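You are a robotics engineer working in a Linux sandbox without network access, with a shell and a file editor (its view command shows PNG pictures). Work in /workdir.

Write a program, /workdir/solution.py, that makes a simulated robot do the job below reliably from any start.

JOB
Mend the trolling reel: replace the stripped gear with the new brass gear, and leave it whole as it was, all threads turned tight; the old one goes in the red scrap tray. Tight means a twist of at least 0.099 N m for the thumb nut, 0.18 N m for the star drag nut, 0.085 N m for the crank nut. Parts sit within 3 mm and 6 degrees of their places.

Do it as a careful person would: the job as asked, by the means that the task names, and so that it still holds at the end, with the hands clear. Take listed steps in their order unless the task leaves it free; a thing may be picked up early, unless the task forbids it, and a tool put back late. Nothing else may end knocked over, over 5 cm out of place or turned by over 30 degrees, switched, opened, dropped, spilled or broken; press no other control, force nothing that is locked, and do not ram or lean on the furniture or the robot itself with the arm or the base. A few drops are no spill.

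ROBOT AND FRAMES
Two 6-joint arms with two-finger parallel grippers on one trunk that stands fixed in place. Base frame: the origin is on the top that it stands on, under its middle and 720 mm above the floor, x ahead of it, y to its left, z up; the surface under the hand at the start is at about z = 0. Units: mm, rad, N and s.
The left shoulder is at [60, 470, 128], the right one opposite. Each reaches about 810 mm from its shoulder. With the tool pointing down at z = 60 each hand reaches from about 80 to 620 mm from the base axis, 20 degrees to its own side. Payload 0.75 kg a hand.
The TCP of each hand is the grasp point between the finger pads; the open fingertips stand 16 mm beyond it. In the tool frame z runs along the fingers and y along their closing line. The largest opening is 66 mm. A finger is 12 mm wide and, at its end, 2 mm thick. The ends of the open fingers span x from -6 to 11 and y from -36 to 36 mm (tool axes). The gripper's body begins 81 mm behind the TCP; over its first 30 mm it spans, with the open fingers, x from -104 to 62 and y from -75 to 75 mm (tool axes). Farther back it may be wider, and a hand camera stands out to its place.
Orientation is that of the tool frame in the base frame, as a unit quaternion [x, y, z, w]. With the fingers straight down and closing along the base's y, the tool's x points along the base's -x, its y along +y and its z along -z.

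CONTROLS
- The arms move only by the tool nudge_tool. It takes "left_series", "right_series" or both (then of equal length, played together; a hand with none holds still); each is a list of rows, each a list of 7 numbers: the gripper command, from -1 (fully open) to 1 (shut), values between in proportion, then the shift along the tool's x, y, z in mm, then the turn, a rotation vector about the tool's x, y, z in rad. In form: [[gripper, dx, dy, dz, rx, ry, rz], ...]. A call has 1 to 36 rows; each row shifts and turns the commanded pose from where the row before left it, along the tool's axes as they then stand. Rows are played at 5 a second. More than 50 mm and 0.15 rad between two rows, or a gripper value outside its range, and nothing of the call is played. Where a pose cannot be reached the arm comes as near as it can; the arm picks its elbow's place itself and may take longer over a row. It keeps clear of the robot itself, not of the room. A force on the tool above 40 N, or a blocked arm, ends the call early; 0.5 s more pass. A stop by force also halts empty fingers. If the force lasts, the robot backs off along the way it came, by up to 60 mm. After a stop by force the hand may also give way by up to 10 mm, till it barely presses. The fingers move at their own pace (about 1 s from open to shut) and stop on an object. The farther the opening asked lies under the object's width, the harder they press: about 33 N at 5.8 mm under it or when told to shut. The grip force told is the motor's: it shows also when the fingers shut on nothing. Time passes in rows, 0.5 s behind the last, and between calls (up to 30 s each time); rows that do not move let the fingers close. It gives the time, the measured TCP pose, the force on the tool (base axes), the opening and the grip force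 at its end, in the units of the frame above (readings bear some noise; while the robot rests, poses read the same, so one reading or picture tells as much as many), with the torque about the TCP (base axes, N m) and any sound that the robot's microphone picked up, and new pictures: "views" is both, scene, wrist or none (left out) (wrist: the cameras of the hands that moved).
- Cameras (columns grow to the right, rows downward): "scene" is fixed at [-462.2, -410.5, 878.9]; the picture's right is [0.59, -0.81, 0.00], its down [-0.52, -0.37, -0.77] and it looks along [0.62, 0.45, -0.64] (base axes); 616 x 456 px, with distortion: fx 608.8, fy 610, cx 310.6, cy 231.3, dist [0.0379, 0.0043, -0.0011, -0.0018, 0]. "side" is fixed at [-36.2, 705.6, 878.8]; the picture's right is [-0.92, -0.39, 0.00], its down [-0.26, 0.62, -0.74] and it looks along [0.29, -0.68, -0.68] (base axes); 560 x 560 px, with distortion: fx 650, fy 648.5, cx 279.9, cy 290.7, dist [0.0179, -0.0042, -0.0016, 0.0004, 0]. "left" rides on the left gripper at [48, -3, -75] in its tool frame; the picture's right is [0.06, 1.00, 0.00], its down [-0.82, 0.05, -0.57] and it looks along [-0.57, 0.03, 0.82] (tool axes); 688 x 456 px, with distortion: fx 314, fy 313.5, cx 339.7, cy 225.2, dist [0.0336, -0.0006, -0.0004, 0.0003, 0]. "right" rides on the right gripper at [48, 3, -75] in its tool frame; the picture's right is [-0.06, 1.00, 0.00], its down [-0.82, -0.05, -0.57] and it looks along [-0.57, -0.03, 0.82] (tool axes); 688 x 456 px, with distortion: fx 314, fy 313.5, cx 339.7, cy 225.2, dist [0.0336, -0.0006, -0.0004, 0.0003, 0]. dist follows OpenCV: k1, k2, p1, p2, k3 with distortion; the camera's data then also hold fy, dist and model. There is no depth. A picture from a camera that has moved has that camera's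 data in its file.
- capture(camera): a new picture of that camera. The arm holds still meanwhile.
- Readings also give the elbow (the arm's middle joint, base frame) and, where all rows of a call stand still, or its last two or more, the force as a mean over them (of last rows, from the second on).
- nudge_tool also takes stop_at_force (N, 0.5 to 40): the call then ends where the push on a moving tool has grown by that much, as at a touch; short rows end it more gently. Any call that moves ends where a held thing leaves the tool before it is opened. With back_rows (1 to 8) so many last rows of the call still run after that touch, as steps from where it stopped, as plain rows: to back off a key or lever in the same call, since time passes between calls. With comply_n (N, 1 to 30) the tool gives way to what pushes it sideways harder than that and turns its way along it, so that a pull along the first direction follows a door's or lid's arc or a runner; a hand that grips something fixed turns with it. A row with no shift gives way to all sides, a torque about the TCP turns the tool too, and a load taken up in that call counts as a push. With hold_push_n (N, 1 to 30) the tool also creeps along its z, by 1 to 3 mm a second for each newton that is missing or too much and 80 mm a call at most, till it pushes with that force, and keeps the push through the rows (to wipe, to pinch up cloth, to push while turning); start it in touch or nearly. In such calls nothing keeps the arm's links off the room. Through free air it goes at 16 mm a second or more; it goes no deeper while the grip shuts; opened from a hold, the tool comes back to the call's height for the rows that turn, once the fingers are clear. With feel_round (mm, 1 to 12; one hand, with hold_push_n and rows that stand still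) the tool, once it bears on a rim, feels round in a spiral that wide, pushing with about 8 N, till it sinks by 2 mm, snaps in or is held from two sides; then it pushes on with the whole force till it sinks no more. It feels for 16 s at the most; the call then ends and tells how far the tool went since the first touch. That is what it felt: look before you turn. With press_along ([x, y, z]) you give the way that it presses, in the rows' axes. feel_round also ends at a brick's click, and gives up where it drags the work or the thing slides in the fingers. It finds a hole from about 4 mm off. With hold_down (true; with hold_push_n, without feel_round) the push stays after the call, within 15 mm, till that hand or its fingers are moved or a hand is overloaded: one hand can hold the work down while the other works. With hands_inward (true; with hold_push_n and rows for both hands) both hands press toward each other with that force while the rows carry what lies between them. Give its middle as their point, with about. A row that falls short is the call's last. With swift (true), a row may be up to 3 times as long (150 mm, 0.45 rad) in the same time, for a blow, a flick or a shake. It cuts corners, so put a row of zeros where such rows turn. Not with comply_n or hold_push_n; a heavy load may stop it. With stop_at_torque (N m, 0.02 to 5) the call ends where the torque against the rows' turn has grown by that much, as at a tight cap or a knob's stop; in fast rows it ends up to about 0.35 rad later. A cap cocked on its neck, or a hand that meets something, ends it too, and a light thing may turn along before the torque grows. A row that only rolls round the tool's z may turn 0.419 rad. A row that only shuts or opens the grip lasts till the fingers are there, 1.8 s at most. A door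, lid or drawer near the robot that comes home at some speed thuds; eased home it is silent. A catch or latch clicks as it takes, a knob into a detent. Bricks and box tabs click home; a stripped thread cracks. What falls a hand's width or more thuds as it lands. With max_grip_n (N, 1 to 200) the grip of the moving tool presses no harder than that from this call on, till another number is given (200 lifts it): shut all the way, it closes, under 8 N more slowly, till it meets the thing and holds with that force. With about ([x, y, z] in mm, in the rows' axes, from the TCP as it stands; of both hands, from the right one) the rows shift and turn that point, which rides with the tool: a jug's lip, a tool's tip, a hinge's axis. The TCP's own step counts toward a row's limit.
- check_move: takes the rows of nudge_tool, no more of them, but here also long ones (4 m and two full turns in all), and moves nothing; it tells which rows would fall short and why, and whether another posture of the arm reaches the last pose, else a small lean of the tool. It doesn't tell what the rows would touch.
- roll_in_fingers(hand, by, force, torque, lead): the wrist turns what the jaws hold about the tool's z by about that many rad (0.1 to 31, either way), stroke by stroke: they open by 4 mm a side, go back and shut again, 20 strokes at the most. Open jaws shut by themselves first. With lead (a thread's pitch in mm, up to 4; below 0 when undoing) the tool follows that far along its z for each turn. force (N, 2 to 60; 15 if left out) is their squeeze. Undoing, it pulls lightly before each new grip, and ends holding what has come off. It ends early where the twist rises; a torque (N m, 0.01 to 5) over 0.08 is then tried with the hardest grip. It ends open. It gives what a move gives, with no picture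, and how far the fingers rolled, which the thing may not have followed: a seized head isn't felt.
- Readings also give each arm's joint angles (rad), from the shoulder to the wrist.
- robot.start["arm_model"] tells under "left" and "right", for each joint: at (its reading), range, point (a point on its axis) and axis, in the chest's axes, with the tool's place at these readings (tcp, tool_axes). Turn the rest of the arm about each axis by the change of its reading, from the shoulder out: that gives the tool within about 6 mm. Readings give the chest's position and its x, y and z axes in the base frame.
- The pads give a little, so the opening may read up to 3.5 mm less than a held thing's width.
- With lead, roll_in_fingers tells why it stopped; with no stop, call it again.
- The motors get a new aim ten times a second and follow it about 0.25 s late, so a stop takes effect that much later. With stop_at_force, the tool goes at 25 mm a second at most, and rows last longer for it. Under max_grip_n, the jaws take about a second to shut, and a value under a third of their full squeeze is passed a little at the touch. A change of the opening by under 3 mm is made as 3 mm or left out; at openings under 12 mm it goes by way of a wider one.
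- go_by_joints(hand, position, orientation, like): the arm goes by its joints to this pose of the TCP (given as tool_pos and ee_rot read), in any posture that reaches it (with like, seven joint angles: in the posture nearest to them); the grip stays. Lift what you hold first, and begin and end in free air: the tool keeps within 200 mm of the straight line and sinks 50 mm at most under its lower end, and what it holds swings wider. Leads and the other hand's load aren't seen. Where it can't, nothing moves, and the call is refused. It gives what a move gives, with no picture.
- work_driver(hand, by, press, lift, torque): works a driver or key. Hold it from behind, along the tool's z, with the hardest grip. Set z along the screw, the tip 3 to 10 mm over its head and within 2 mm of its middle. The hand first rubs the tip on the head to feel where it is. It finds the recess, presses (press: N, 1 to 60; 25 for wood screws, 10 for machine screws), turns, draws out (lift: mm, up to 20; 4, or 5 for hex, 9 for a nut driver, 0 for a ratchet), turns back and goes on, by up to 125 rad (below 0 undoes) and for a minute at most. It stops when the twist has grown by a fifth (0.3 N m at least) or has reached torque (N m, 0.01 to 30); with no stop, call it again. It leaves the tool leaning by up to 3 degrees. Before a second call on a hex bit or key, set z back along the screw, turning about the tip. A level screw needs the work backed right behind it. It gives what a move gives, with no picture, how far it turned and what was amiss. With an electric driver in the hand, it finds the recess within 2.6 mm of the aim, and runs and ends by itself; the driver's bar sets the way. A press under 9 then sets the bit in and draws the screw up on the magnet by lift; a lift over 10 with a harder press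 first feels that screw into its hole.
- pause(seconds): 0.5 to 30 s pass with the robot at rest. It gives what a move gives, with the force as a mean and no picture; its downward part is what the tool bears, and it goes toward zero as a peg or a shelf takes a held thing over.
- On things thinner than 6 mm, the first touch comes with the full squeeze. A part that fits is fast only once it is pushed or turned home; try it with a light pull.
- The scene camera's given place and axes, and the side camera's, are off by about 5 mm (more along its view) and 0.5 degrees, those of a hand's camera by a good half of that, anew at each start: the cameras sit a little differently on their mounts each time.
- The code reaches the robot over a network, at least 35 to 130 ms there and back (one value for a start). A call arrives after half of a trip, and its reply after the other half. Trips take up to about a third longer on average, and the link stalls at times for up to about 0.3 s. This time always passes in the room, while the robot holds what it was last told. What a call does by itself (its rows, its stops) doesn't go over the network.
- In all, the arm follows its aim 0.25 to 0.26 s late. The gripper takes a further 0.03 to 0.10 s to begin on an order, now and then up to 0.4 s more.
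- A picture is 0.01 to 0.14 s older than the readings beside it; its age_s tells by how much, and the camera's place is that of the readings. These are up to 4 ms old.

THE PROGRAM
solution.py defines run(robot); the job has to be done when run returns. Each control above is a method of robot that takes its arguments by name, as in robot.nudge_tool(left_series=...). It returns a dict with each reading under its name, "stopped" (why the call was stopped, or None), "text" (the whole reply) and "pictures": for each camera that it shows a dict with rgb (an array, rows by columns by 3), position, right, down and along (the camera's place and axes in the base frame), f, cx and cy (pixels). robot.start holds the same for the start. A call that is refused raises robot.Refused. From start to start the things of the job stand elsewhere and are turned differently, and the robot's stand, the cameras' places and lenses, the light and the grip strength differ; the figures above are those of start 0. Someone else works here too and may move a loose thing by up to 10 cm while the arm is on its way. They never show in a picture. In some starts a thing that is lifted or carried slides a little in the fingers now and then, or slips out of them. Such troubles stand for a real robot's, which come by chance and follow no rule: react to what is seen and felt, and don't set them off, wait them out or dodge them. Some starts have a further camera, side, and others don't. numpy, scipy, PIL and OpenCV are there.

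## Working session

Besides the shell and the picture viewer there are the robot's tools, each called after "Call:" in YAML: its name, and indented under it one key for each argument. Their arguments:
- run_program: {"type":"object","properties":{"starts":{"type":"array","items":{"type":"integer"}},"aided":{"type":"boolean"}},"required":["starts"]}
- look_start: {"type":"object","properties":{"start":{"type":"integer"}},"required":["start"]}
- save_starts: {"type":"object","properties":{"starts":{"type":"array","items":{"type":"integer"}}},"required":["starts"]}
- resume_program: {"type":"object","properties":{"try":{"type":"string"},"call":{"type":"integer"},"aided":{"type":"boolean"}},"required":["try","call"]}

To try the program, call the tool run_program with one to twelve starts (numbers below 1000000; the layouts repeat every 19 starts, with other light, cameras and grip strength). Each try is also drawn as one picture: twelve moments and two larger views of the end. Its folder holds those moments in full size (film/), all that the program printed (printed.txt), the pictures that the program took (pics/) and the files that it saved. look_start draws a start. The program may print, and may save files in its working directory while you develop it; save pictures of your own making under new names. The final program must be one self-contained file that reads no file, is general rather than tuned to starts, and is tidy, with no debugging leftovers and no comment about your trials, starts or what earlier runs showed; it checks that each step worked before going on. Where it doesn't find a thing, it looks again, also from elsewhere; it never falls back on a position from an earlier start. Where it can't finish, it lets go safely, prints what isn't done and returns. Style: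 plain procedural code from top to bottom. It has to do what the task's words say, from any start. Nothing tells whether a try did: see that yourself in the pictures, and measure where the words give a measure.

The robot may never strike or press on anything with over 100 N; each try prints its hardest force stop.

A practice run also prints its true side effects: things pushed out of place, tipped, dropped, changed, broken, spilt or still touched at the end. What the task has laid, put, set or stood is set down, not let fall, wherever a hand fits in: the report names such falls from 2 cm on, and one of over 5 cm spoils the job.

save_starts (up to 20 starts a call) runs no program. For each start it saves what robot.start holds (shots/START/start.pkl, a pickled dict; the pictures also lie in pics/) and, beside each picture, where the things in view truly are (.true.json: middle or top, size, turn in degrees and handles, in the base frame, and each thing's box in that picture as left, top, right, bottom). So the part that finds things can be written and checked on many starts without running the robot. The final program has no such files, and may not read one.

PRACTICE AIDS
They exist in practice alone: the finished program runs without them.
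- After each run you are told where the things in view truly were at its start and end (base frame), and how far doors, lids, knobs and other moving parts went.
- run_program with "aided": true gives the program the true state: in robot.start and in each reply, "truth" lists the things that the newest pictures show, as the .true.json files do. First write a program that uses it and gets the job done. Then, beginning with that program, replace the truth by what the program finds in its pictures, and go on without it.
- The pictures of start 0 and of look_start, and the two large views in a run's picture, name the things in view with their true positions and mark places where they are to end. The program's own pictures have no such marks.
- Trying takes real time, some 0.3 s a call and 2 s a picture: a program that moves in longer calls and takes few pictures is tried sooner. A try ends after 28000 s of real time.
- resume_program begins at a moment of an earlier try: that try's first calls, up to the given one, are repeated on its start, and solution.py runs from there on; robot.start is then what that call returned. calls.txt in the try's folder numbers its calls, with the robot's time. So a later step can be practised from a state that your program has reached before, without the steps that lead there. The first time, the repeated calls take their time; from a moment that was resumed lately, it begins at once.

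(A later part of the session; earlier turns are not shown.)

```bash
cd /workdir && cat dev/p10_geometry.py dev/p20_solids.py dev/p25_colours.py dev/p27_shapes.py dev/p30_vision.py
```

```text
import cv2
import numpy as np
from scipy.spatial.transform import Rotation

# ---------------------------------------------------------------------------------------------
# Poses: 4 x 4 matrices in mm. Angles are in degrees unless a name or a comment says rad.
# ---------------------------------------------------------------------------------------------


def frame(position=(0, 0, 0), yaw=0.0, axes=None):
    pose = np.eye(4)
    pose[:3, :3] = Rotation.from_euler("z", yaw, degrees=True).as_matrix() if axes is None else axes
    pose[:3, 3] = position
    return pose


def inverse(pose):
    return frame(-pose[:3, :3].T @ pose[:3, 3], axes=pose[:3, :3].T)


def carry(pose, points):
    return np.asarray(points, float) @ pose[:3, :3].T + pose[:3, 3]


def twist(six):
    """The pose for a shift (mm) and a rotation vector (rad)."""
    return frame(six[:3], axes=Rotation.from_rotvec(six[3:]).as_matrix())


def untwist(pose):
    return np.r_[pose[:3, 3], Rotation.from_matrix(pose[:3, :3]).as_rotvec()]


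def yaw_of(pose):
    return float(np.degrees(np.arctan2(pose[1, 0], pose[0, 0])))


def lean_of(pose):
    return float(np.degrees(np.arccos(min(1.0, abs(pose[2, 2])))))


def wrap(angle, period=360.0):
    return (angle + period / 2) % period - period / 2


def spread(shift, turn):
    """Standard deviations of a pose: mm and degrees, one number or three of each."""
    return np.r_[np.ones(3) * shift, np.radians(np.ones(3) * turn)]


def length(vector):
    return float(np.linalg.norm(vector))


# ---------------------------------------------------------------------------------------------
# Shapes: each thing is a list of solids. A solid is a unit cone or box under an affine map,
# with a colour and the edges worth looking for (t: top rim, b: bottom rim, s: sides).
# ---------------------------------------------------------------------------------------------


def solid(is_round, half_x, half_y, low, high, colour, edges, at=(0, 0), yaw=0.0, taper=1.0):
    place = frame((at[0], at[1], low), yaw) @ np.diag([half_x, half_y, high - low, 1.0])
    return {"round": is_round, "place": place, "taper": taper, "colour": colour, "edges": edges}


def disc(radius, low, high, colour, edges="", at=(0, 0), top=None):
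    return solid(True, radius, radius, low, high, colour, edges, at, taper=(top or radius) / radius)


def block(half_x, half_y, low, high, colour, edges="", at=(0, 0)):
    return solid(False, half_x, half_y, low, high, colour, edges, at)


def placed(shape, pose):
    return [{**piece, "place": pose @ piece["place"]} for piece in shape]


# Ranges of log red/green, log blue/green and log brightness, each against the bench.
COLOURS = {"wood": ((0.27, 0.37), (-0.26, -0.14), (-0.8, -0.05)),
           "brown": ((0.21, 0.33), (-0.24, -0.08), (-1.4, -0.5)),
           "red": ((0.7, 1.7), (0.0, 0.22), (-1.5, 0.05)),
           "blue": ((-0.55, -0.15), (0.45, 0.9), (-1.2, 0.2)),
           "gold": ((0.26, 0.43), (-0.95, -0.42), (-1.1, 0.35)),
           "black": ((0.06, 0.18), (0.03, 0.16), (-2.2, -0.75)),
           "steel": ((0.08, 0.16), (0.08, 0.17), (-0.7, 0.7)),
           "paper": ((0.12, 0.19), (0.02, 0.08), (-0.35, 0.45)),
           "bench": ((-0.03, 0.03), (-0.03, 0.03), (-0.9, 0.4))}
VIVID = ("wood", "brown", "red", "blue", "gold", "black")


def gear_shape(colour):
    return [disc(14.3, 0, 12, colour, "t"), disc(8.8, 12, 16, colour, "t"), disc(5.8, 16, 16.05, "hole", "t")]


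# The reel's frame is on the bench under the shaft, with x toward the reel's middle. A part's is at its foot.
SIDES = (-1, 1)
REEL = [block(59.7, 74.1, 0, 12.5, "wood", "tb", (20, 0)),
        *[block(24.9, 7.4, 12.5, 30.6, "wood", "tb", (20, 50 * y)) for y in SIDES],
        *[disc(3.1, 12.5, 16.7, "shiny", "tb", (20 + 50 * x, 64.6 * y)) for x in SIDES for y in SIDES],
        *[disc(2.4, 30.6, 33.8, "shiny", "tb", (20 + 14 * x, 50 * y)) for x in SIDES for y in SIDES],
        disc(41.9, 12.5, 84, "shiny", "t", (20, 0)), disc(4.5, 84, 96, "pin", "", (20, 0)),
        block(3, 36, 45, 60, "shiny", "", (73, 0)), block(6, 11, 45, 60, "shiny", "", (66, 0)),
        disc(4.9, 84, 137, "pin", "s"), block(3, 4.4, 137, 144, "pin"), disc(2.8, 144, 153, "pin", "s"),
        disc(2.8, 153, 154, "pin", "ts", top=1.7),
        *[disc(2.3, 84, 112.4, "pin", "s", (28, 31 * y)) for y in SIDES],
        *[disc(2.3, 112.4, 113, "pin", "t", (28, 31 * y), 1.35) for y in SIDES]]
COVER = [disc(41.7, 18, 20, "red", "t", (20, 0)), disc(41.7, 0, 18, "shiny", "", (20, 0)),
         disc(14.65, 20, 32, "red", "tb"), disc(6.15, 32, 32.05, "hole", "t"),
         *[disc(3.35, 20, 20.05, "hole", "t", (28, 31 * y)) for y in SIDES]]
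THUMB_NUT = [disc(7.8, 0, 16.8, "shiny"), disc(7.8, 16.8, 18.2, "shiny", top=6.7), disc(6.7, 18.2, 18.3, "steel", "t")]
STAR = [*[solid(True, 12.7, 6.1, 6.4, 14, "gold", "tb", carry(frame(yaw=72 * k), (-14, 0, 0)), 72 * k) for k in range(5)],
        disc(9, 0, 6.4, "gold"), disc(5.5, 14, 14.05, "hole", "t")]
CRANK = [disc(10, 0, 7.9, "shiny"), disc(10, 7.9, 8, "steel", "t"), block(7, 51.7, 2, 6, "steel", "t"),
         *[disc(8.7, 6, 29, "black", "s", (0, 43.9 * y)) for y in SIDES],
         *[disc(8.7, 29, 33, "black", "tbs", (0, 43.9 * y), 6.4) for y in SIDES]]
CRANK_NUT = [disc(8.85, 0, 13, "blue", "bs"), disc(8.85, 13, 15, "blue", "ts", top=7.15)]
TRAY_FLOOR = 4
TRAY = [block(50, 37, 0, TRAY_FLOOR, "red"), *[block(2.5, 42, 0, 26, "red", "t", (52.5 * x, 0)) for x in SIDES],
        *[block(50, 2.5, 0, 26, "red", "t", (0, 39.5 * y)) for y in SIDES]]
LEAFLET = [block(6.7, 210, 0, 26.5 * (k + 0.5), "paper", "", (13.4 * (k + 0.5), 0)) for k in range(10)]
POST = [disc(46, 0, 50, "shiny"), disc(32, 50, 400, "shiny", "", (-8, 0))]


# ---------------------------------------------------------------------------------------------
# Seeing: solids are ray-cast into a picture, and their edges are fitted to the picture's edges.
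# Pixel coordinates are those of a pinhole camera; the lens's distortion enters on lookup.
# ---------------------------------------------------------------------------------------------


def tones(rgb):
    """Log red/green, log blue/green and log brightness of colours."""
    logs = np.log(rgb + 12.0)
    return np.stack([logs[..., 0] - logs[..., 1], logs[..., 2] - logs[..., 1], np.log(rgb.mean(-1) + 12.0)], -1)


def make_view(picture, pose=None, bench=None):
    """A picture with its camera's pose, and with the bench's colour in it as a grey card."""
    given = frame(picture["position"], axes=np.array([picture["right"], picture["down"], picture["along"]]).T)
    view = {"rgb": picture["rgb"].astype(np.float32), "pose": twist(untwist(given)) if pose is None else pose,
            "focal": np.array([picture["f"], picture.get("fy", picture["f"])]),
            "centre": np.array([picture["cx"], picture["cy"]]),
            "dist": np.array(picture.get("dist", np.zeros(5)), float), "blind": None}
    view["bench"] = bench_tone(view) if bench is None else bench
    return view


def bench_tone(view):
    """The commonest bright colour of the part of the bench that lies between the arms."""
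    spots = np.dstack([pixel_grid((-20, -380), (330, 380), 5), np.zeros((152, 70))])
    rgb, seen = look_up(view, pixels_of(view, carry(inverse(view["pose"]), spots)))
    tone = tones(cv2.blur(rgb, (3, 3)))[seen] if seen.sum() > 200 else tones(view["rgb"][::8, ::8]).reshape(-1, 3)
    tone = tone[tone[:, 2] > np.percentile(tone[:, 2], 90) - 0.9]
    middle = np.array([-0.17, -0.12])
    for reach in (0.3, 0.15, 0.08, 0.05, 0.05):
        away = np.hypot(*(tone[:, :2] - middle).T)
        near = tone[away <= max(reach, np.percentile(away, 5))]
        middle = np.median(near[:, :2], 0)
    return np.median(near, 0)


def pixels_of(view, points):
    """Pixels of points given in the camera's frame."""
    return points[..., :2] / np.maximum(points[..., 2:], 1.0) * view["focal"] + view["centre"]


def rays_of(view, pixels):
    flat = (np.asarray(pixels, float) - view["centre"]) / view["focal"]
    return np.concatenate([flat, np.ones_like(flat[..., :1])], -1)


def look_up(view, pixels):
    """Colours at a 2-d array of pixels, and which of them are inside the picture and not behind a finger."""
    x, y = np.moveaxis((pixels - view["centre"]) / view["focal"], -1, 0)
    k1, k2, p1, p2, k3 = view["dist"]
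    r2 = np.minimum(x * x + y * y, 4.0)
    gain = 1 + r2 * (k1 + r2 * (k2 + r2 * k3))
    u = (x * gain + 2 * p1 * x * y + p2 * (r2 + 2 * x * x)) * view["focal"][0] + view["centre"][0]
    v = (y * gain + p1 * (r2 + 2 * y * y) + 2 * p2 * x * y) * view["focal"][1] + view["centre"][1]
    rows, columns = view["rgb"].shape[:2]
    seen = (u > 0.5) & (u < columns - 1.5) & (v > 0.5) & (v < rows - 1.5)
    u, v = np.clip(u, 0, columns - 1).astype(np.float32), np.clip(v, 0, rows - 1).astype(np.float32)
    if view["blind"] is not None:
        whole = np.round(pixels).astype(int)
        seen &= view["blind"][np.clip(whole[..., 1], 0, rows - 1), np.clip(whole[..., 0], 0, columns - 1)] == 0
    return cv2.remap(view["rgb"], u, v, cv2.INTER_LINEAR), seen


def likeness(view, rgb, colour):
    """How well colours match a named one, from 0 to 1."""
    if colour not in COLOURS:
        return np.full(rgb.shape[:-1], 0.6)
    tone = tones(rgb) - view["bench"]
    low, high = np.array(COLOURS[colour], float).T
    outside = np.maximum(0, np.maximum(low - tone, tone - high)) / (0.05, 0.05, 0.2)
    return np.exp(-0.5 * (outside ** 2).sum(-1))


def cast(solids, rays):
    """Depth, solid number (-1: none) and face of what rays meet first; all in the camera's frame."""
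    depth = np.full(len(rays), np.inf)
    which, face = np.full(len(rays), -1), np.zeros(len(rays), int)
    unit = rays / np.linalg.norm(rays, axis=1, keepdims=True)
    for number, piece in enumerate(solids):
        place = piece["place"]
        middle = carry(place, (0, 0, 0.5))
        radius = length(place[:3, :3] * (max(1, piece["taper"]), max(1, piece["taper"]), 0.5))
        near = np.flatnonzero(middle @ middle - (unit @ middle) ** 2 < radius ** 2)
        if not len(near):
            continue
        back = np.linalg.inv(place)
        eye, way = back[:3, 3], rays[near] @ back[:3, :3].T
        way[np.abs(way) < 1e-12] = 1e-12
        hits = [((level - eye[2]) / way[:, 2], side) for level, side in ((1, 1), (0, 2))]
        slope = piece["taper"] - 1
        if piece["round"]:
            a = way[:, 0] ** 2 + way[:, 1] ** 2 - (slope * way[:, 2]) ** 2
            b = way[:, :2] @ eye[:2] - slope * way[:, 2] * (1 + slope * eye[2])
            root = b * b - a * (eye[:2] @ eye[:2] - (1 + slope * eye[2]) ** 2)
            hits.append((np.where(root > 0, (-b - np.sqrt(np.abs(root))) / a, -1), 0))
        else:
            hits += [((np.sign(eye[k]) - eye[k]) / way[:, k], 3 + k) for k in (0, 1)]
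        for far, side in hits:
            x, y, z = (eye + far[:, None] * way).T
            wide = np.hypot(x, y) / (1 + slope * z.clip(0, 1)) if piece["round"] else np.maximum(abs(x), abs(y))
            good = (far > 0) & (far < depth[near]) & (wide < 1 + 1e-6) & (abs(z - 0.5) < 0.5 + 1e-6)
            depth[near[good]], which[near[good]], face[near[good]] = far[good], number, side
    return depth, which, face


def outline(view, piece, gap):
    """Points along a solid's edges, about gap pixels apart, and points just further on; unit coordinates."""
    place, taper = piece["place"], piece["taper"]
    steps = view["focal"][0] / max(30.0, place[2, 3]) / gap * np.linalg.norm(place[:3, :3], axis=0)
    paths = []

    def line(a, b):
        count = max(1, int(length((np.array(b) - a) * steps)))
        share = ((np.arange(count) + 0.5) / count)[:, None]
        paths.append([a + (np.array(b) - a) * (share + extra) for extra in (0, 1e-3)])

    corners = [(1, 1), (-1, 1), (-1, -1), (1, -1)]
    for letter, level, radius in (("b", 0.0, 1.0), ("t", 1.0, taper)):
        if letter in piece["edges"] and piece["round"]:
            angles = np.linspace(0, 2 * np.pi, max(8, int(np.pi * radius * (steps[0] + steps[1]))), endpoint=False)
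            paths.append([np.c_[radius * np.cos(a), radius * np.sin(a), a * 0 + level] for a in (angles, angles + 1e-3)])
        elif letter in piece["edges"]:
            for k in range(4):
                line(np.array([*corners[k - 1], level]), (*corners[k], level))
    if "s" in piece["edges"] and piece["round"]:
        eye = np.linalg.inv(place)[:3, 3]
        ratio = (1 + (taper - 1) * eye[2]) / max(1e-9, np.hypot(*eye[:2]))
        for side in (-1, 1) if abs(ratio) < 1 else ():
            angle = np.arctan2(eye[1], eye[0]) + side * np.arccos(ratio)
            line(np.array([np.cos(angle), np.sin(angle), 0]), (taper * np.cos(angle), taper * np.sin(angle), 1))
    elif "s" in piece["edges"]:
        for corner in corners:
            line(np.array([*corner, 0.0]), (*corner, 1))
    return [np.vstack([path[k] for path in paths] + [np.zeros((0, 3))]) for k in (0, 1)]


def visible_edges(view, solids, count, gap=3.0):
    """The clean edge points of the first count solids (camera's frame), with the colours on their two sides."""
    points, ahead, owner = [], [], []
    for number, piece in enumerate(solids[:count]):
        here, next_ = outline(view, piece, gap)
        points.append(carry(piece["place"], here * (1.0005, 1.0005, 1)))
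        ahead.append(carry(piece["place"], next_ * (1.0005, 1.0005, 1)))
        owner.append(np.full(len(here), number))
    points, ahead, owner = np.vstack(points), np.vstack(ahead), np.concatenate(owner)
    pixels = pixels_of(view, points)
    along = pixels_of(view, ahead) - pixels
    normals = along[:, ::-1] * (1, -1) / (np.linalg.norm(along, axis=1, keepdims=True) + 1e-12)
    probes = pixels[:, None] + normals[:, None] * np.array([-2.2, -0.3, 0, 0.3, 2.2])[:, None]
    keep = look_up(view, probes)[1].all(1) & (points[:, 2] > 20)
    points, normals, owner, probes = points[keep], normals[keep], owner[keep], probes[keep]
    depth, which, face = (a.reshape(-1, 5) for a in cast(solids, rays_of(view, probes.reshape(-1, 2))))
    patch = which * 8 + face
    names = np.array([piece["colour"] for piece in solids] + ["around"])[which]
    keep = ((depth[:, 2] > points[:, 2] - 0.6) & (patch[:, 1] != patch[:, 3])
            & (patch[:, 0] == patch[:, 1]) & (patch[:, 3] == patch[:, 4])
            & ((which[:, 1] == owner) | (which[:, 3] == owner))
            & ((names[:, 1] != names[:, 3]) | (which[:, 1] == which[:, 3]) | (np.abs(depth[:, 1].clip(0, 1e4) - depth[:, 3].clip(0, 1e4)) > 3)))
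    return {"points": points[keep], "normals": normals[keep], "owner": owner[keep], "sides": names[keep][:, [1, 3]]}


def edge_scores(view, edges, reach):
    """For each edge point, along its normal: offsets (pixels), the strength of the edge there, and its fitness."""
    offsets = np.arange(-reach - 3, reach + 3.1, 0.5)
    normals = edges["normals"][:, None]
    line = pixels_of(view, edges["points"])[:, None] + normals * offsets[:, None]
    rgb, seen = look_up(view, line)
    rgb = (rgb + sum(look_up(view, line + side * normals[..., ::-1] * (1, -1))[0] for side in (-1, 1))) / 3
    level = np.exp(view["bench"][2])
    strength = np.linalg.norm(rgb[:, 8:-4] - rgb[:, 4:-8], axis=-1) / level
    fitness = strength / (strength + 0.12) * (strength > 0.05) * seen[:, 2:-10] * seen[:, 10:-2]
    for side, colours in ((0, (rgb[:, :-12] + rgb[:, 2:-10]) / 2), (1, (rgb[:, 12:] + rgb[:, 10:-2]) / 2)):
        for name in set(edges["sides"][:, side]):
            rows = edges["sides"][:, side] == name
            match = likeness(view, colours[rows], name)
            for other in set(edges["sides"][rows, 1 - side]) & set(VIVID) if name not in COLOURS else ():
                facing = edges["sides"][rows, 1 - side] == other
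                match[facing] = 1 - 0.8 * likeness(view, colours[rows][facing], other)
            fitness[rows] *= match + 0.02
    return offsets[6:-6], strength, fitness


def edge_peaks(view, edges, reach):
    """Where the picture has edges along each normal: sub-pixel offsets, and their fitness (0 off the peaks)."""
    offsets, strength, fitness = edge_scores(view, edges, reach)
    before, here, after = strength[:, :-2], strength[:, 1:-1], strength[:, 2:]
    peak = (here > before) & (here >= after)
    finer = 0.25 * (before - after) / np.minimum(before - 2 * here + after, -1e-6)
    return offsets[1:-1] + np.where(peak, finer, 0), fitness[:, 1:-1] * peak


def edge_slopes(view, edges, pivot):
    """How each edge point moves along its normal with a twist about pivot (a pose in the camera's frame)."""
    points, scaled = edges["points"], edges["normals"] * view["focal"]
    pull = np.c_[scaled, -(scaled * points[:, :2]).sum(1) / points[:, 2]] / points[:, 2:]
    return np.c_[pull @ pivot[:3, :3], np.cross(points - pivot[:3, 3], pull) @ pivot[:3, :3]]


def fit_edges(view, edges_at, pivot, sigma, reaches):
    """Move a thing so that its edges, edges_at(motion), fall on the picture's: by a twist about pivot that is
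    expected to be within sigma. Gives that motion (base frame), its covariance and how many edges matched."""
    state, motion, prior = np.zeros(6), np.eye(4), np.diag(1 / np.asarray(sigma) ** 2)
    for reach in reaches:
        edges = edges_at(motion)
        if len(edges["points"]) < 8:
            return {"motion": motion, "share": 0.0, "matched": 0, "covariance": np.linalg.inv(prior)}
        offsets, fitness = edge_peaks(view, edges, reach)
        slopes = edge_slopes(view, edges, inverse(view["pose"]) @ motion @ pivot)
        step = np.zeros(6)
        for blur in np.geomspace(reach * 0.6, max(0.45, reach * 0.2), 8):
            pull = fitness * np.exp(-0.5 * ((offsets - (slopes @ step)[:, None]) / blur) ** 2)
            weight = pull.sum(1) / (pull.sum(1) + 0.12)
            target = (pull * offsets).sum(1) / (pull.sum(1) + 1e-9)
            scaled = slopes.T * weight / (4 * blur ** 2)
            information = scaled @ slopes + prior
            step = np.linalg.solve(information, scaled @ target - prior @ state)
        state = untwist(twist(state) @ twist(step))
        motion = pivot @ twist(state) @ inverse(pivot)
    close = (fitness * (np.abs(offsets - (slopes @ step)[:, None]) < 1.0)).max(1) > 0.1
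    return {"motion": motion, "share": float(close.mean()), "matched": int(close.sum()),
            "covariance": np.linalg.inv(information)}


def fit_solids(view, moving, still, pivot, sigma, reaches=(12, 6, 3, 2)):
    """fit_edges for solids (base frame), among still ones that may hide them."""
    to_camera = inverse(view["pose"])
    still = placed(still, to_camera)
    return fit_edges(view, lambda motion: visible_edges(view, placed(moving, to_camera @ motion) + still, len(moving)),
                     pivot, sigma, reaches)
```

```bash
cd /workdir && cat dev/p32_search.py dev/p34_fingers.py dev/p40_arm.py dev/p42_motion.py dev/p44_look.py
```

```text
def pixel_grid(low, high, step):
    return np.stack(np.meshgrid(np.arange(low[0], high[0], step), np.arange(low[1], high[1], step)), -1).astype(float)


def rim_points(shape):
    """Points along the top rims of a shape's solids, some 8 mm apart."""
    points = []
    for piece in shape:
        angles = np.linspace(0, 2 * np.pi, 8 * int(1 + length(piece["place"][:2, :2]) / 10), endpoint=False)
        ring = np.c_[np.cos(angles), np.sin(angles)]
        ring = ring if piece["round"] else ring / np.abs(ring).max(1, keepdims=True)
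        points.append(carry(piece["place"], np.c_[ring, np.ones(len(ring))]))
    return np.vstack(points)


def templates(shape, step):
    """A shape from straight above, as a template for each colour and height: plus inside, minus just outside."""
    radius = step * np.ceil(np.hypot(*rim_points(shape)[:, :2].T).max() / step + 4)
    grid = pixel_grid((-radius, -radius), (radius + step / 2,) * 2, step)
    rays = np.dstack([grid / 1e4, np.full(grid.shape[:2], -1.0)]).reshape(-1, 3)
    which = cast(placed(shape, frame((0, 0, -1e4))), rays)[1].reshape(grid.shape[:2])
    names = np.array([piece["colour"] for piece in shape] + ["around"])[which]
    heights = np.array([round(piece["place"][2, 2:].sum()) for piece in shape] + [0])[which]
    layers = {}
    for name, height in set(zip(names.ravel(), heights.ravel())):
        if name in COLOURS:
            inside = ((names == name) & (heights == height)).astype(np.float32)
            ring = cv2.dilate(inside, np.ones((7, 7))) * (names != name)
            weight = (names == name).sum() ** -0.5
            layers[name, height] = (inside - 0.7 * ring * min(1.0, inside.sum() / (ring.sum() + 1))) * weight
    area = sum(layer.clip(0).sum() for layer in layers.values())
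    return {key: (layer / area).astype(np.float32) for key, layer in layers.items()}, radius


def locate(views, shape, middle, reach, yaws, step, count=1):
    """The poses within reach of a point, at its height, where a shape's colours match the views best:
    a list of (match from 0 to 1, pose)."""
    low, maps, scores = np.array(middle[:2]) - reach, {}, []
    for yaw in yaws:
        layers, radius = templates(placed(shape, frame(yaw=yaw)), step)
        grid = pixel_grid(low - radius, low + 2 * np.array(reach) + radius + step / 2, step)
        for name, height in set(layers) - {key[:2] for key in maps if key[2] == radius}:
            spots = np.dstack([grid, np.full(grid.shape[:2], middle[2] + height)])
            looks = [look_up(view, pixels_of(view, carry(inverse(view["pose"]), spots))) for view in views]
            found = [likeness(view, rgb, name) * seen for view, (rgb, seen) in zip(views, looks)]
            seen = sum(seen * 1.0 for _, seen in looks)
            maps[name, height, radius] = np.where(seen, (sum(found) / seen.clip(1) + np.max(found, 0)) / 2, 0.1)
        scores.append(sum(cv2.matchTemplate(maps[*key, radius].astype(np.float32), layer, cv2.TM_CCORR)
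                          for key, layer in layers.items()))
    scores, best = np.array(scores), []
    for _ in range(count):
        turn, row, column = np.unravel_index(np.argmax(scores), scores.shape)
        best.append((float(scores.max()), frame((*(low + step * np.array([column, row])), middle[2]), yaws[turn])))
        near = int(radius / step)
        scores[:, max(0, row - near):row + near, max(0, column - near):column + near] = -1
    return best


def finger_corners(width, side):
    """A finger's outline as the hand's camera sees it (tool frame): from the root of its back to its tip, and on
    along the far edge of its pad."""
    corners = np.array([(12.56, 10.42, -4), (8.8, 1.0, 16), (8.8, -0.12, 16), (-1.3, -0.12, 16), (-15.7, 3.83, -24)])
    return (corners + (0, width / 2, 0)) * (1, side, 1)


def finger_edges(tool, width):
    """Edge points of both fingers for a tool whose pose is given in the camera's frame."""
    points, ahead = [], []
    for side in (-1, 1):
        corners = carry(tool, finger_corners(width, side)[::side])
        for k, count in enumerate((20, 0, 8, 20)[::side]):
            share = np.linspace(0.15, 0.85, count)[:, None]
            points.append(corners[k] + (corners[k + 1] - corners[k]) * share)
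            ahead.append(corners[k] + (corners[k + 1] - corners[k]) * (share + 0.01))
    points, ahead = np.vstack(points), np.vstack(ahead)
    along = ahead[:, :2] / ahead[:, 2:] - points[:, :2] / points[:, 2:]
    return {"points": points, "normals": along[:, ::-1] * (-1, 1) / np.linalg.norm(along, axis=1, keepdims=True),
            "sides": np.array([("black", "around")] * len(points))}


def finger_mask(view, mount, width):
    """The pixels that the fingers cover."""
    mask = np.zeros(view["rgb"].shape[:2], np.uint8)
    for side in (-1, 1):
        back, *tip, pad = pixels_of(view, carry(inverse(mount), finger_corners(width, side)))
        back, pad = tip[0] + (back - tip[0]) * 2.6, tip[-1] + (pad - tip[-1]) * 6
        outward = np.array([side * 700.0, 0])
        cv2.fillPoly(mask, [np.round([back + outward, back, *tip, pad, pad + outward]).astype(np.int32)], 1)
    return cv2.dilate(mask, np.ones((3, 3), np.uint8))


def find_mount(picture, tool, width):
    """Where a hand's camera truly sits in the tool frame, from the open fingers in its picture; None if unclear."""
    view = make_view(picture)
    view["pose"] = inverse(tool) @ view["pose"]
    fits = [fit_edges(view, lambda motion, shift=shift: finger_edges(inverse(view["pose"]) @ motion @ frame(shift), width),
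                      np.eye(4), spread(4, 0.2), (16, 8, 4, 2)) | {"shift": shift}
            for shift in [(x, y, 0) for x in (0, -5, 5) for y in (0, -4, 4)]]
    best = max(fits, key=lambda fit: fit["share"])
    return inverse(best["motion"] @ frame(best["shift"])) @ view["pose"] if best["share"] > 0.6 else None


# ---------------------------------------------------------------------------------------------
# The arm's kinematics, in its six moving joints (rad).
# ---------------------------------------------------------------------------------------------


def make_chain(start, hand):
    model = start["arm_model"][hand]
    moving = [k for k, axis in enumerate(model["axis"]) if length(axis) > 0.5]
    chest = frame(start["chest position"], axes=np.array(start["chest axes"]).T)
    tool = twist(untwist(chest @ frame(model["tcp"], axes=np.array(model["tool_axes"]).T)))
    points, axes = carry(chest, model["point"])[moving], np.array(model["axis"])[moving] @ chest[:3, :3].T
    points[5], axes[5] = tool[:3, 3], tool[:3, 2] * np.sign(axes[5] @ tool[:3, 2])
    return {"moving": moving, "at": np.array(model["at"])[moving], "range": np.array(model["range"])[moving],
            "points": points, "axes": axes / np.linalg.norm(axes, axis=1, keepdims=True), "tool": tool}


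def forward(chain, joints):
    """The tool's pose, and its Jacobian (shift of the TCP and turn, base axes)."""
    turns = Rotation.from_rotvec(chain["axes"] * (joints - chain["at"])[:, None]).as_matrix()
    pose, points, axes = np.eye(4), [], []
    for turn, point, axis in zip(turns, chain["points"], chain["axes"]):
        points.append(carry(pose, point))
        axes.append(pose[:3, :3] @ axis)
        pose = pose @ frame(point - turn @ point, axes=turn)
    pose = pose @ chain["tool"]
    return pose, np.vstack([np.cross(axes, pose[:3, 3] - points).T, np.transpose(axes)])


def gap_between(pose, goal):
    """Shift and turn (base axes) that take a pose to another."""
    return np.r_[goal[:3, 3] - pose[:3, 3], Rotation.from_matrix(goal[:3, :3] @ pose[:3, :3].T).as_rotvec()]


def joints_for(chain, goal, near):
    """The joint angles next to given ones that put the tool at a pose, or as close as they can."""
    joints, scale = np.array(near, float), np.array([1, 1, 1, 200, 200, 200])
    for _ in range(40):
        pose, jacobian = forward(chain, joints)
        error, jacobian = gap_between(pose, goal) * scale, jacobian * scale[:, None]
        if length(error) < 0.005:
            break
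        step = np.linalg.solve(jacobian.T @ jacobian + np.eye(6) * 4, jacobian.T @ error)
        joints += step / max(1.0, length(step) / 0.4)
    return joints


# ---------------------------------------------------------------------------------------------
# Moving. An arm's record holds its read joints, the command that it follows, and its estimated
# errors: of the joints (a lasting part, and one that changes with the posture), of the base's
# place and of the camera's mount. Goals are true poses. A joint sticks while its command leads
# it by less than its friction band; so it is commanded past its goal by that much, and
# afterwards back to the middle of the band.
# ---------------------------------------------------------------------------------------------

DOWN = np.diag([-1.0, 1.0, -1.0, 1.0])
FULL_OPENING = 66.0
FINGERTIPS = frame((0, 0, 16))
ROLL_LIMIT = 2.92
TRAVEL_HEIGHT = 212.0
SAG = np.array([0, -0.012, 0, 0, 0, 0])
SLACK = np.array([3.0, 18.0, 6.0, 2.5, 3.0, 3.5]) / 1000
POSTURE_ERROR = np.radians([0.2, 0.25, 0.25, 0.25, 0.3, 0.4])
ERRORS = np.r_[np.radians([2.0, 1.5, 1.5, 3.0, 3.0, 4.0]), POSTURE_ERROR, 8, 8, 0.5, spread(0.3, 0.35)]
SHOULDER, WRIST, ROLL = np.eye(6)[1], np.eye(6)[3] + np.eye(6)[4], np.eye(6)[5]


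def tips_at(position, yaw):
    """The tool's pose when it points down with its fingertips at a position."""
    return frame(position, yaw) @ DOWN @ inverse(FINGERTIPS)


def make_arm(robot, hand):
    arm = {"robot": robot, "hand": hand, "chain": make_chain(robot.start, hand), "grip": -1.0, "mount": None,
           "bench": None, "load": None, "errors": np.zeros(21), "doubt": np.diag(ERRORS ** 2),
           "band": np.array([SAG - SLACK, SAG + SLACK])}
    take_readings(arm, robot.start)
    arm["command"] = at_ease(arm)
    return arm


def take_readings(arm, reply):
    """The joint angles are those that agree best with all the rounded readings."""
    hand, chain = arm["hand"], arm["chain"]
    angles = np.array(reply[hand + "_joint angles"])[chain["moving"]]
    read = frame(reply[hand + "_tool_pos"], axes=Rotation.from_quat(reply[hand + "_ee_rot"]).as_matrix())
    pose, jacobian = forward(chain, angles)
    weights = np.repeat([0.02, 1.0], 3)
    slopes = jacobian * weights[:, None]
    joints = angles + np.linalg.solve(slopes.T @ slopes + np.eye(6), slopes.T @ (gap_between(pose, read) * weights))
    moved = length((joints - arm.get("joints", joints)) * (1, 1, 1, 1, 1, 0.15))
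    keep = np.repeat([1.0, np.exp(-moved / 0.6), 1.0], [6, 6, 9])
    arm["errors"] *= keep
    arm["doubt"] = arm["doubt"] * np.outer(keep, keep) + np.diag((1 - keep ** 2) * ERRORS ** 2)
    arm.update(joints=joints, reply=reply, width=reply[hand + "_width"], squeeze=reply[hand + "_finger_force"])


def joint_errors(arm):
    return arm["errors"][:6] + arm["errors"][6:12]


def tool_pose(arm):
    """The tool's true pose."""
    return frame(arm["errors"][12:15]) @ forward(arm["chain"], arm["joints"] + joint_errors(arm))[0]


def tips_of(arm):
    return (tool_pose(arm) @ FINGERTIPS)[:3, 3]


def joints_at(arm, goal, near=None):
    """What the joints read when the tool truly is at a pose."""
    errors, goal = joint_errors(arm), frame(-arm["errors"][12:15]) @ goal
    return joints_for(arm["chain"], goal, (arm["joints"] if near is None else near) + errors) - errors


def at_ease(arm, joints=None):
    """The command under which the joints rest where they are."""
    return (arm["joints"] if joints is None else joints) + arm["band"].mean(0)


def row_between(arm, before, after):
    step = inverse(forward(arm["chain"], before)[0]) @ forward(arm["chain"], after)[0]
    return [arm["grip"], *np.round(untwist(step), 6).tolist()]


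def play(arm, commands, **options):
    """Command the joints through the given angles, a row each or more if need be. False if the arm was stopped."""
    steps = [arm["command"]]
    for command in commands:
        command = np.clip(command, *(arm["chain"]["range"] * 0.99).T)
        row = row_between(arm, steps[-1], command)
        count = 1 + int(max(length(row[1:4]) / 45, length(row[4:]) / (0.14 if any(row[1:6]) else 0.41)))
        steps += list(np.linspace(steps[-1], command, count + 1)[1:])
    for first in range(0, len(steps) - 1, 36):
        part = steps[first:first + 37]
        rows = [row_between(arm, before, after) for before, after in zip(part, part[1:])]
        reply = arm["robot"].nudge_tool(**{arm["hand"] + "_series": rows}, **options)
        take_readings(arm, reply)
        arm["command"] = at_ease(arm) if reply["stopped"] else part[-1]
        if arm["load"] and arm["width"] < arm["load"]["width"] / 2:
            name, arm["load"] = arm["load"]["name"], None
            raise RuntimeError(f"the {name} has slipped out of the fingers")
        if reply["stopped"]:
            return False
    return True


def roll_for(arm, goal):
    """What the last joint reads (rad) when the tool points down in a pose."""
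    out = goal[:2, 3] - arm["chain"]["points"][0, :2]
    turn = np.radians(yaw_of(goal @ DOWN)) - np.arctan2(out[1], out[0])
    return wrap(turn * np.sign(arm["chain"]["axes"][5, 2]) - joint_errors(arm)[5], 2 * np.pi)


def ceiling(arm, place):
    """The greatest height over a place that the TCP reaches with the tool pointing down."""
    shoulder, elbow, _, wrist, tcp = arm["chain"]["points"][1:]
    reach = length(elbow - shoulder) + length(wrist - elbow) - 10
    return shoulder[2] - length(tcp - wrist) + np.sqrt(max(0.0, reach ** 2 - length(place[:2] - shoulder[:2]) ** 2))


def straight_path(arm, goal, pace=25.0):
    """Joint readings along the straight way to a pose, pace mm apart. The wrist rolls within its range."""
    start, near, path = tool_pose(arm), arm["joints"], []
    roll = roll_for(arm, goal)
    roll += wrap(joints_at(arm, goal, np.r_[near[:5], roll])[5] - roll, 2 * np.pi)
    level = goal @ twist([0, 0, 0, 0, 0, -np.radians(yaw_of(inverse(start) @ goal))])
    gap = gap_between(start, level)
    count = int(np.ceil(max(1e-6, length(gap[:3]) / pace, length(gap[3:]) / 0.1, abs(roll - near[5]) / 0.11)))
    for share in np.arange(1, count + 1) / count:
        step = twist(gap * share)
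        place = start[:3, 3] + step[:3, 3]
        place[2] = min(place[2], ceiling(arm, place))
        near = joints_at(arm, frame(place, axes=step[:3, :3] @ start[:3, :3]), near)
        path.append(np.r_[near[:5], arm["joints"][5] + (roll - arm["joints"][5]) * share])
    return path


def follow(arm, path, free=True, **options):
    """Take the joints along a path. In free air, what they still lag at its end corrects their friction bands."""
    path = np.array([arm["joints"], *path])
    ways = np.sign(np.diff(path, axis=0)) * (np.ptp(path, axis=0) > 0.0007)
    commands = list(at_ease(arm, path[1:]) + ways * np.ptp(arm["band"], axis=0) / 2)
    if not play(arm, commands + commands[-1:] * 3 + [at_ease(arm, path[-1])], **options):
        return False
    if free:
        short = np.clip(path[-1] - arm["joints"], -0.02, 0.02) * np.abs(ways[-1])
        other_side = 0.8 if length(path[-1, :5] - path[0, :5]) > 0.15 else 0.35
        arm["band"] += short * np.where(np.array([[-1], [1]]) == ways[-1], 0.8, other_side)
        arm["band"] = arm["band"].mean(0) + np.outer([-0.5, 0.5], np.ptp(arm["band"], axis=0).clip(SLACK, SLACK * 3.5))
    return True


def move(arm, goal, pace=25.0, free=True):
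    if not follow(arm, straight_path(arm, goal, pace), free):
        raise RuntimeError(f"the {arm['hand']} arm was stopped: {arm['reply']['stopped']}")


def raised(pose, height):
    return frame((0, 0, height)) @ pose


def at_travel_height(pose):
    return raised(pose, max(0.0, TRAVEL_HEIGHT - pose[2, 3]))


def travel(arm, goal):
    """Go up, across above the reel, and down to a pose."""
    here = tool_pose(arm)
    if length(goal[:2, 3] - here[:2, 3]) > 20:
        if here[2, 3] < TRAVEL_HEIGHT - 10:
            move(arm, at_travel_height(here))
        if goal[2, 3] < TRAVEL_HEIGHT - 1:
            move(arm, at_travel_height(goal))
    move(arm, goal)


def in_reach(arm, goal):
    """Whether the robot says that the arm can come down to a pose without meeting itself."""
    high = raised(goal, min(TRAVEL_HEIGHT, ceiling(arm, goal[:3, 3])) - goal[2, 3])
    above = straight_path(arm, high, 500)[-1]
    steps = [*np.linspace(arm["command"], above, 4), joints_at(arm, goal, above)]
    rows = [row_between(arm, before, after) for before, after in zip(steps, steps[1:])]
    return "short" not in arm["robot"].check_move(**{arm["hand"] + "_series": rows})["text"]


def miss(arm, goal):
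    """How far the fingertips are from where a pose would have them: sideways and in height (mm), and in angle."""
    gap = (goal @ FINGERTIPS)[:3, 3] - tips_of(arm)
    return length(gap[:2]), abs(gap[2]), float(np.degrees(length(gap_between(tool_pose(arm), goal)[3:])))


def shake(arm, command, size=1.0):
    """End on a command by a dying swing of the wrist, which shakes its joints loose."""
    play(arm, [command + WRIST * swing * size / 1000 for swing in (-13, 11, -9, 8, -6, 4, -2, 0)])


def trim(arm, goal):
    """Shift the fingertips sideways with the wrist alone."""
    pose, jacobian = forward(arm["chain"], arm["joints"] + joint_errors(arm))
    slopes = jacobian[:2, 3:5] + np.cross(jacobian[3:, 3:5].T, pose[:3, :3] @ FINGERTIPS[:3, 3]).T[:2]
    step = np.linalg.lstsq(slopes, (goal @ FINGERTIPS)[:2, 3] - tips_of(arm)[:2], rcond=None)[0]
    shake(arm, np.r_[at_ease(arm)[:3], arm["command"][3:5] + step * 0.75, arm["command"][5]])


def settle(arm, goal, within=0.45, height=1.0):
    """Go to a pose in free air, and trim until the readings say that the tool is there."""
    for count in range(10):
        off = np.array(miss(arm, goal)) / (1 + 0.1 * count)
        if off[0] > 2.5 or off[1] > height or off[2] > 1.2:
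            move(arm, goal, 20.0)
        elif off[0] > within:
            trim(arm, goal)
        else:
            return


def swing_for(arm, joints, height):
    """The turn of the shoulder alone that lifts the tool by a height."""
    return SHOULDER * height / forward(arm["chain"], joints)[1][2, 1]


def swung_up(arm, goal, height):
    """The pose from which the shoulder alone brings the tool down to a goal."""
    joints = straight_path(arm, goal, 500)[-1] + joint_errors(arm)
    return frame(arm["errors"][12:15]) @ forward(arm["chain"], joints + swing_for(arm, joints, height))[0]


def swing(arm, height, rows=4):
    """Lift the tool, or lower it, by the shoulder alone, while the other joints stick. Returns how far it went."""
    before, turn = tips_of(arm)[2], swing_for(arm, arm["joints"], height)
    command = at_ease(arm) + np.sign(turn) * np.ptp(arm["band"], axis=0) / 2
    play(arm, [command + turn * min(1, (k + 1) / rows) for k in range(rows + 2)])
    return tips_of(arm)[2] - before


def ease(arm):
    play(arm, [at_ease(arm)] * 2)


def set_grip(arm, opening, force=40):
    arm["grip"] = float(np.clip(1 - 2 * opening / FULL_OPENING, -1, 1))
    play(arm, [at_ease(arm)] * (4 if opening else 7), max_grip_n=force)


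def roll(arm, angle, pace=0.4, **options):
    """Turn the last joint by an angle (rad; the right hand's is clockwise from above) and leave the others be."""
    count = int(np.ceil(abs(angle) / pace + 1e-9))
    return play(arm, [arm["command"] + ROLL * angle * min(k + 1, count) / count for k in range(count + 1)], **options)


def twist_read(arm):
    """The torque (N m) against a clockwise turn of a hand that points down."""
    return arm["reply"][arm["hand"] + "_ft_torque"][2]


def wrist_friction(arm):
    """What the torque reads while the empty hand turns in small steps."""
    twists = []
    for _ in range(16):
        roll(arm, 0.025)
        twists.append(twist_read(arm))
    return float(np.mean(twists[1:]))


def camera_mount(arm):
    return FINGERTIPS @ twist(arm["errors"][15:]) @ inverse(FINGERTIPS) @ arm["mount"]


def hand_view(arm):
    """A new picture of a hand's camera, with the camera's estimated true pose."""
    play(arm, [arm["command"]], views="wrist")
    view = make_view(arm["reply"]["pictures"][arm["hand"]], tool_pose(arm) @ camera_mount(arm), arm["bench"])
    view["blind"] = finger_mask(view, arm["mount"], arm["width"])
    return view


def error_slopes(arm, pivot):
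    """How the camera, taken as turning about a pivot, moves with each of the arm's errors."""
    tool, tips = tool_pose(arm), tips_of(arm)
    joints, mount = forward(arm["chain"], arm["joints"] + joint_errors(arm))[1], np.kron(np.eye(2), tool[:3, :3])
    joints[:3] += np.cross(joints[3:].T, pivot - tool[:3, 3]).T
    mount[:3] += np.cross(mount[3:].T, pivot - tips).T
    return np.hstack([joints, joints, np.eye(6)[:, :3], mount])


def correct(arm, view, pivot, motion, covariance):
    """Kalman step on the arm's errors: fixed things appear in a view as if they had made a motion."""
    slopes = error_slopes(arm, pivot[:3, 3])
    gain = arm["doubt"] @ slopes.T @ np.linalg.inv(slopes @ arm["doubt"] @ slopes.T + covariance)
    arm["errors"] += gain @ gap_between(pivot, inverse(motion) @ pivot)
    arm["doubt"] -= gain @ slopes @ arm["doubt"]
    view["pose"] = tool_pose(arm) @ camera_mount(arm)


def calibrate(arm, view, landmarks, others, pivot):
    """Correct the arm's errors, and the view's pose, by the edges of fixed things. False if they don't show."""
    slopes = error_slopes(arm, pivot[:3, 3])
    sigma = np.sqrt(np.diag(slopes @ arm["doubt"] @ slopes.T)) * 1.5 + spread(1.0, 0.4)
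    fit = fit_solids(view, landmarks, others, pivot, sigma, (20, 12, 6, 3, 2) if sigma[:3].max() > 7 else (10, 5, 3, 2))
    if fit["share"] < 0.5 or fit["matched"] < 40:
        return False
    correct(arm, view, pivot, fit["motion"], fit["covariance"] * 4 + np.diag(spread(0.1, 0.1) ** 2))
    return True
```

```bash
cd /workdir && cat dev/x_common.py dev/mk.sh dev/stats.py dev/vo.py dev/vv.py dev/ed.py; nproc; free -g
```

```text
import pickle, os, time, traceback
np.set_printoptions(precision=2, suppress=True, linewidth=220)
LOG = open('log.txt', 'w'); SPY = [None]; LAST = {}
def log(*a): print(SPY[0].n if SPY[0] else 0, *a, file=LOG, flush=True)
def deg6(x): return np.r_[x[:3], np.degrees(x[3:])]
class Spy:
    def __init__(s, robot, n0=0): s.r = robot; s.start = robot.start; s.Refused = robot.Refused; s.n = n0; SPY[0] = s
    def __getattr__(s, name):
        def f(**k):
            rep = getattr(s.r, name)(**k); s.n += 1
            extra = [l for l in rep['text'].split('\n') if not l.startswith(('t:', 'left_', 'right_', 'left joints', 'right joints', 'chest', 'every row')) and 'stops so far' not in l]
            if extra and name != 'capture': log('   #', name, ' | '.join(extra)[:300])
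            return rep
        return f
def st(tag, arm):
    T = tool_pose(arm); r = arm['reply']; h = arm['hand']
    log('  ', tag, 't', r['t'], 'tip', tips_of(arm).round(1), 'yaw %.1f lean %.1f' % (yaw_of(T @ DOWN), lean_of(T)), 'w', arm['width'], arm['squeeze'], 'F', r[h + '_wrist_force'], 'Tz', r[h + '_ft_torque'][2], 'q6 %.2f' % arm['joints'][5])
def keep(tag, arm, view, job=None):
    os.makedirs('v', exist_ok=True)
    pickle.dump(dict(view=view | {'rgb': view['rgb'].astype(np.uint8), 'blind': None if view['blind'] is None else np.packbits(view['blind'])}, tool=tool_pose(arm), mount=camera_mount(arm), width=arm['width'], joints=arm['joints'], truth=arm['reply'].get('truth'), tag=tag,
                     job=job and {k: v for k, v in job.items() if k not in ('views', 'arms', 'arm')}), open('v/%04d.pkl' % SPY[0].n, 'wb'))
def save(job, *more):
    stash = [(a, a.pop('robot'), a.pop('reply')) for a in job['arms'].values()]
    views = job['views']; job['views'] = [v | {'rgb': v['rgb'].astype(np.uint8)} for v in views]
    pickle.dump((job, more), open('ck_%d.pkl' % SPY[0].n, 'wb')); log('CHECKPOINT', *more); job['views'] = views
    for a, r, p in stash: a['robot'] = r; a['reply'] = p
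def load(robot, run, n):
    job, more = pickle.load(open(f'/workdir/runs/{run}/ck_{n}.pkl', 'rb')); spy = Spy(robot, n)
    for a in job['arms'].values(): a['robot'] = spy; a['reply'] = robot.start
    for v in job['views']: v['rgb'] = v['rgb'].astype(np.float32)
    for a, b in zip(job['parts'], make_parts()): a.update({k: v for k, v in b.items() if k not in ('place', 'pose')})
    return job
TRUE = {'crank nut': 'crank nut', 'crank': 'reel crank', 'star drag nut': 'star drag nut', 'thumb nut': 'thumb nut', 'side cover': 'reel side cover', 'old gear': 'stripped gear', 'new gear': 'new brass gear', 'scrap tray': 'red scrap tray'}
def truth_of(arm, part, pose=None):
    c = [t for t in arm['reply'].get('truth') or [] if t['name'] == TRUE[part['name']] and 'centre' in t]
    if not c: return ''
    pose = part['pose'] if pose is None else pose
    t = min(c, key=lambda t: length(np.array(t['centre'][:2]) - pose[:2, 3]))
    return f"T {t['centre'][:2]} z{t['foot_top_z'][0]} yaw {t['yaw']} tilt {t['tilt']}"
def ps(p): return f"{p[:3, 3].round(1)} yaw {yaw_of(p):.1f} lean {lean_of(p):.1f}"
def wrapped(name, after, before=None):
    if name not in globals(): return
    f = globals()[name]
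    def g(*a, **k):
        n = SPY[0].n
        if before: before(*a, **k)
        r = f(*a, **k); after(r, SPY[0].n - n, *a, **k); return r
    g.__name__ = name
    globals()[name] = g
wrapped('fit_solids', lambda r, n, *a, **k: LAST.update(fit=r))
wrapped('hand_view', lambda r, n, arm: LAST.update(arm=arm))
def _cal(r, n, arm, view, l, o, pivot):
    f = LAST['fit']; log('   cal', r, '%.2f' % f['share'], f['matched'], deg6(gap_between(pivot, inverse(f['motion']) @ pivot)).round(1), 'err', np.degrees(joint_errors(arm)).round(1), arm['errors'][12:15].round(1), deg6(arm['errors'][15:]).round(1))
wrapped('calibrate', _cal)
wrapped('look', lambda r, n, arm, job, *a: keep('look', arm, r, job))
wrapped('fit_part', lambda r, n, view, job, part, pose, *a, **k: log('   fit', part['name'], '%.2f' % r[0], LAST['fit']['matched'], ps(r[1]), 'by', (r[1] - pose)[:3, 3].round(1), truth_of(LAST['arm'], part, r[1]) if 'arm' in LAST else ''))
wrapped('locate', lambda r, n, v, s, m, reach, *a, **k: log('   locate', [(round(m, 2), p[:2, 3].round().tolist(), round(yaw_of(p))) for m, p in r[:2]]) if np.any(reach) else LAST.update(match=max(LAST.get('match', 0), r[0][0])))
wrapped('sight_on_pin', lambda r, n, *a: log('   on pin', r, 'match %.2f' % LAST.pop('match', 0)))
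wrapped('inspect_held', lambda r, n, arm, job, part: log('   held', r, (inverse(FINGERTIPS) @ part['held'])[:3, 3].round(1), deg6(untwist(part['held'] @ part['grip']))[3:].round(1), 'moved', deg6(untwist(inverse(part['gripped']) @ part['held'])).round(1), 'w', arm['width']))
wrapped('settle', lambda r, n, arm, goal, *a, **k: log('   settle', n, np.array(miss(arm, goal)).round(1), 'z %.1f' % tips_of(arm)[2]))
wrapped('set_grip', lambda r, n, arm, o, *a, **k: st('grip', arm) if not o else None)
def _stroke(r, n, arm, part, angle, *a, **k):
    if abs(angle) > 0.1: st(f'stroke {r} z{part["pose"][2, 3]:.1f}', arm)
    else: LAST.setdefault('tw', []).append('%d/%.1f' % (100 * twist_read(arm), arm['width']))
wrapped('stroke', _stroke)
wrapped('shift_grip', lambda *a, **k: None, lambda *a, **k: log('   twists', *LAST.pop('tw')) if 'tw' in LAST else None)
wrapped('tighten', lambda r, n, *a: log('   twists', *LAST.pop('tw', [])))
wrapped('wrist_friction', lambda r, n, *a: log('   friction %.3f' % r))
wrapped('swing', lambda r, n, arm, h, *a, **k: st('swing %.1f -> %.1f' % (h, r), arm))
wrapped('move', lambda r, n, arm, goal, pace=25, free=True: None if free else st('push to %.1f' % (goal @ FINGERTIPS)[2, 3], arm))
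wrapped('free_spot', lambda r, n, *a, **k: log('   spot', ps(r)))
for _n in ('take_off', 'set_down', 'pick_up', 'put_on', 'slide_down', 'start_thread', 'screw_down', 'tighten', 'check_seated', 'set_upright'):
    wrapped(_n, lambda r, n, *a, _n=_n, **k: log('<', _n, n, r), lambda arm, job, part, *a, _n=_n, **k: log('>', _n, part['name'], arm['hand']))
wrapped('search', lambda r, n, job, part: log('< search', n, part['place'], ps(part['pose'])), lambda job, part: log('> search', part['name']))
wrapped('free_hand', lambda r, n, job: log('< free_hand', n), lambda job: log('> free_hand'))
wrapped('persist', lambda r, n, job, step, part: save(job, step.__name__, part['name'], 't', job['arm']['reply']['t'], time.strftime('%H:%M')))
wrapped('survey', lambda r, n, job: (log('leaflet', ps(job['leaflet']), 'tray', ps(job['parts'][-1]['pose']), 'gear', ps(job['parts'][-2]['pose'])), save(job, 'survey')))
def snap(arm, tag, job=None):
    v = hand_view(arm); keep(tag, arm, v, job); return v
_print = print
def print(*a, **k):
    if 'file' in k: return _print(*a, **k)
    log('!!!', *a); _print(SPY[0].n, *a)
_run = run
def run(robot):
    try: _run(Spy(robot))
    except Exception: log(traceback.format_exc()); _print(traceback.format_exc()[-300:])
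#!/bin/bash
cd /workdir; cat dev/p[0-9]*.py dev/x_common.py "$@" > solution.py; python3 -m py_compile solution.py
import re,sys,glob,collections,numpy as np
pin=collections.defaultdict(list);held=collections.defaultdict(list);sight=collections.defaultdict(list);false=collections.defaultdict(list)
for f in sorted(sum([glob.glob(f'/workdir/runs/{r}*/log.txt') for r in sys.argv[1:]],[])):
    L=open(f).read().split('\n');fit=None;loc=None
    for i,l in enumerate(L):
        m=re.match(r'\d+\s+locate \[\(([-\d.]+)',l)
        if m: loc=float(m[1]);first=True;continue
        m=re.match(r'(\d+)\s+fit ([a-z ]+) ([\d.]+) (\d+) \[\s*([-\d.]+)\s+([-\d.]+)\s+([-\d.]+)\s*\].*?(?:T \[([-\d.]+), ([-\d.]+)\] z([-\d.]+) yaw ([-\d.]+).*)?$',l)
        if not m: continue
        name,share=m[2],float(m[3]);n=L[i+1]
        if 'on pin' in n: pin[name].append((float(n.split()[-1]),share,float(m[7])-float(m[10]) if m[10] else np.nan))
        elif ' held ' in n: held[name].append((share,float(m[7])-float(m[10]) if m[10] else np.nan))
        elif m[8]:
            d=np.hypot(float(m[5])-float(m[8]),float(m[6])-float(m[9]))
            (sight if d<(30 if 'cover' in name else 12) and abs(float(m[10]))<6 else false)[name].append((loc if first else 0,share));first=False
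def show(t,D):
    print(t)
    for k,v in D.items():
        v=np.array(v);print('  %-14s n=%3d'%(k,len(v)),*['| '+' '.join('%.2f'%x for x in np.nanpercentile(v[:,j],[0,10,50,90,100])) for j in range(v.shape[1])])
show('pin: match share dz',pin);show('held: share dz',held);show('sight: match share',sight);show('false: match share',false)
"""overlay a part (or the reel) on kept views: vo.py run part n1 n2 ..."""
exec(open('/workdir/dev/vv.py').read().rsplit("if __name__",1)[0])
run,name=sys.argv[1:3];ims=[]
for n in map(int,sys.argv[3:]):
    d=lv(run,n);v=d['view'];job=d['job'];fresh=make_parts()
    for a,b in zip(job['parts'],fresh): a['shape']=b['shape'];a['round']=b['round']
    if name=='reel':
        S=placed(REEL,job['reel'])+solids_of(job,('reel',));ims.append(overlay(v,S+solids_of(job,('left','right','bench')),count=len(S),size=480));continue
    part=job['parts'][int(name)];sh,pose=fit_part(v,job,part,part['pose'],(3,3,.3),(.3,.3,4));print(n,round(sh,2),pose[:3,3],round(yaw_of(pose),1))
    S=placed(part['shape'],pose);ims.append(overlay(v,S+scenery(job,part),count=len(S),size=360,margin=25))
mont(ims,'/workdir/tmp/a.png',3 if name=='reel' else 4,1)
"""view kept views: vv.py run n1 n2 ... [-c cols] [-s scale] [--crop x0 y0 x1 y1]"""
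exec(open('/workdir/dev/dv.py').read())
def lv(run,n):
    d=pickle.load(open(glob.glob(f'/workdir/runs/{run if "_" in run else run+"*"}/v/{n:04d}.pkl')[0],'rb'));v=d['view'];v['rgb']=v['rgb'].astype(np.float32)
    if v['blind'] is not None and v['blind'].ndim==1: v['blind']=np.unpackbits(v['blind']).reshape(v['rgb'].shape[:2])
    return d
if __name__=='__main__':
    import argparse
    a=argparse.ArgumentParser();a.add_argument('run');a.add_argument('n',nargs='+',type=int);a.add_argument('-c',type=int,default=3);a.add_argument('-s',type=float,default=1.5);a.add_argument('--crop',type=int,nargs=4,default=[170,0,510,260])
    x=a.parse_args();D=[lv(x.run,n) for n in x.n]
    mont([(255*(d['view']['rgb']/255)**.75).astype(np.uint8)[:,:,::-1].copy() for d in D],'/workdir/tmp/a.png',x.c,x.s,x.crop,[f"{n} {d['tag']}" for n,d in zip(x.n,D)])
def sub(f,a,b):
    import glob
    f=glob.glob('/workdir/dev/'+f+'*.py')[0]
    s=open(f).read(); assert s.count(a)==1,(f,a,s.count(a)); open(f,'w').write(s.replace(a,b))
2
               total        used        free      shared  buff/cache   available
Mem:               3           0           2           0           1           3
Swap:              0           0           0
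```

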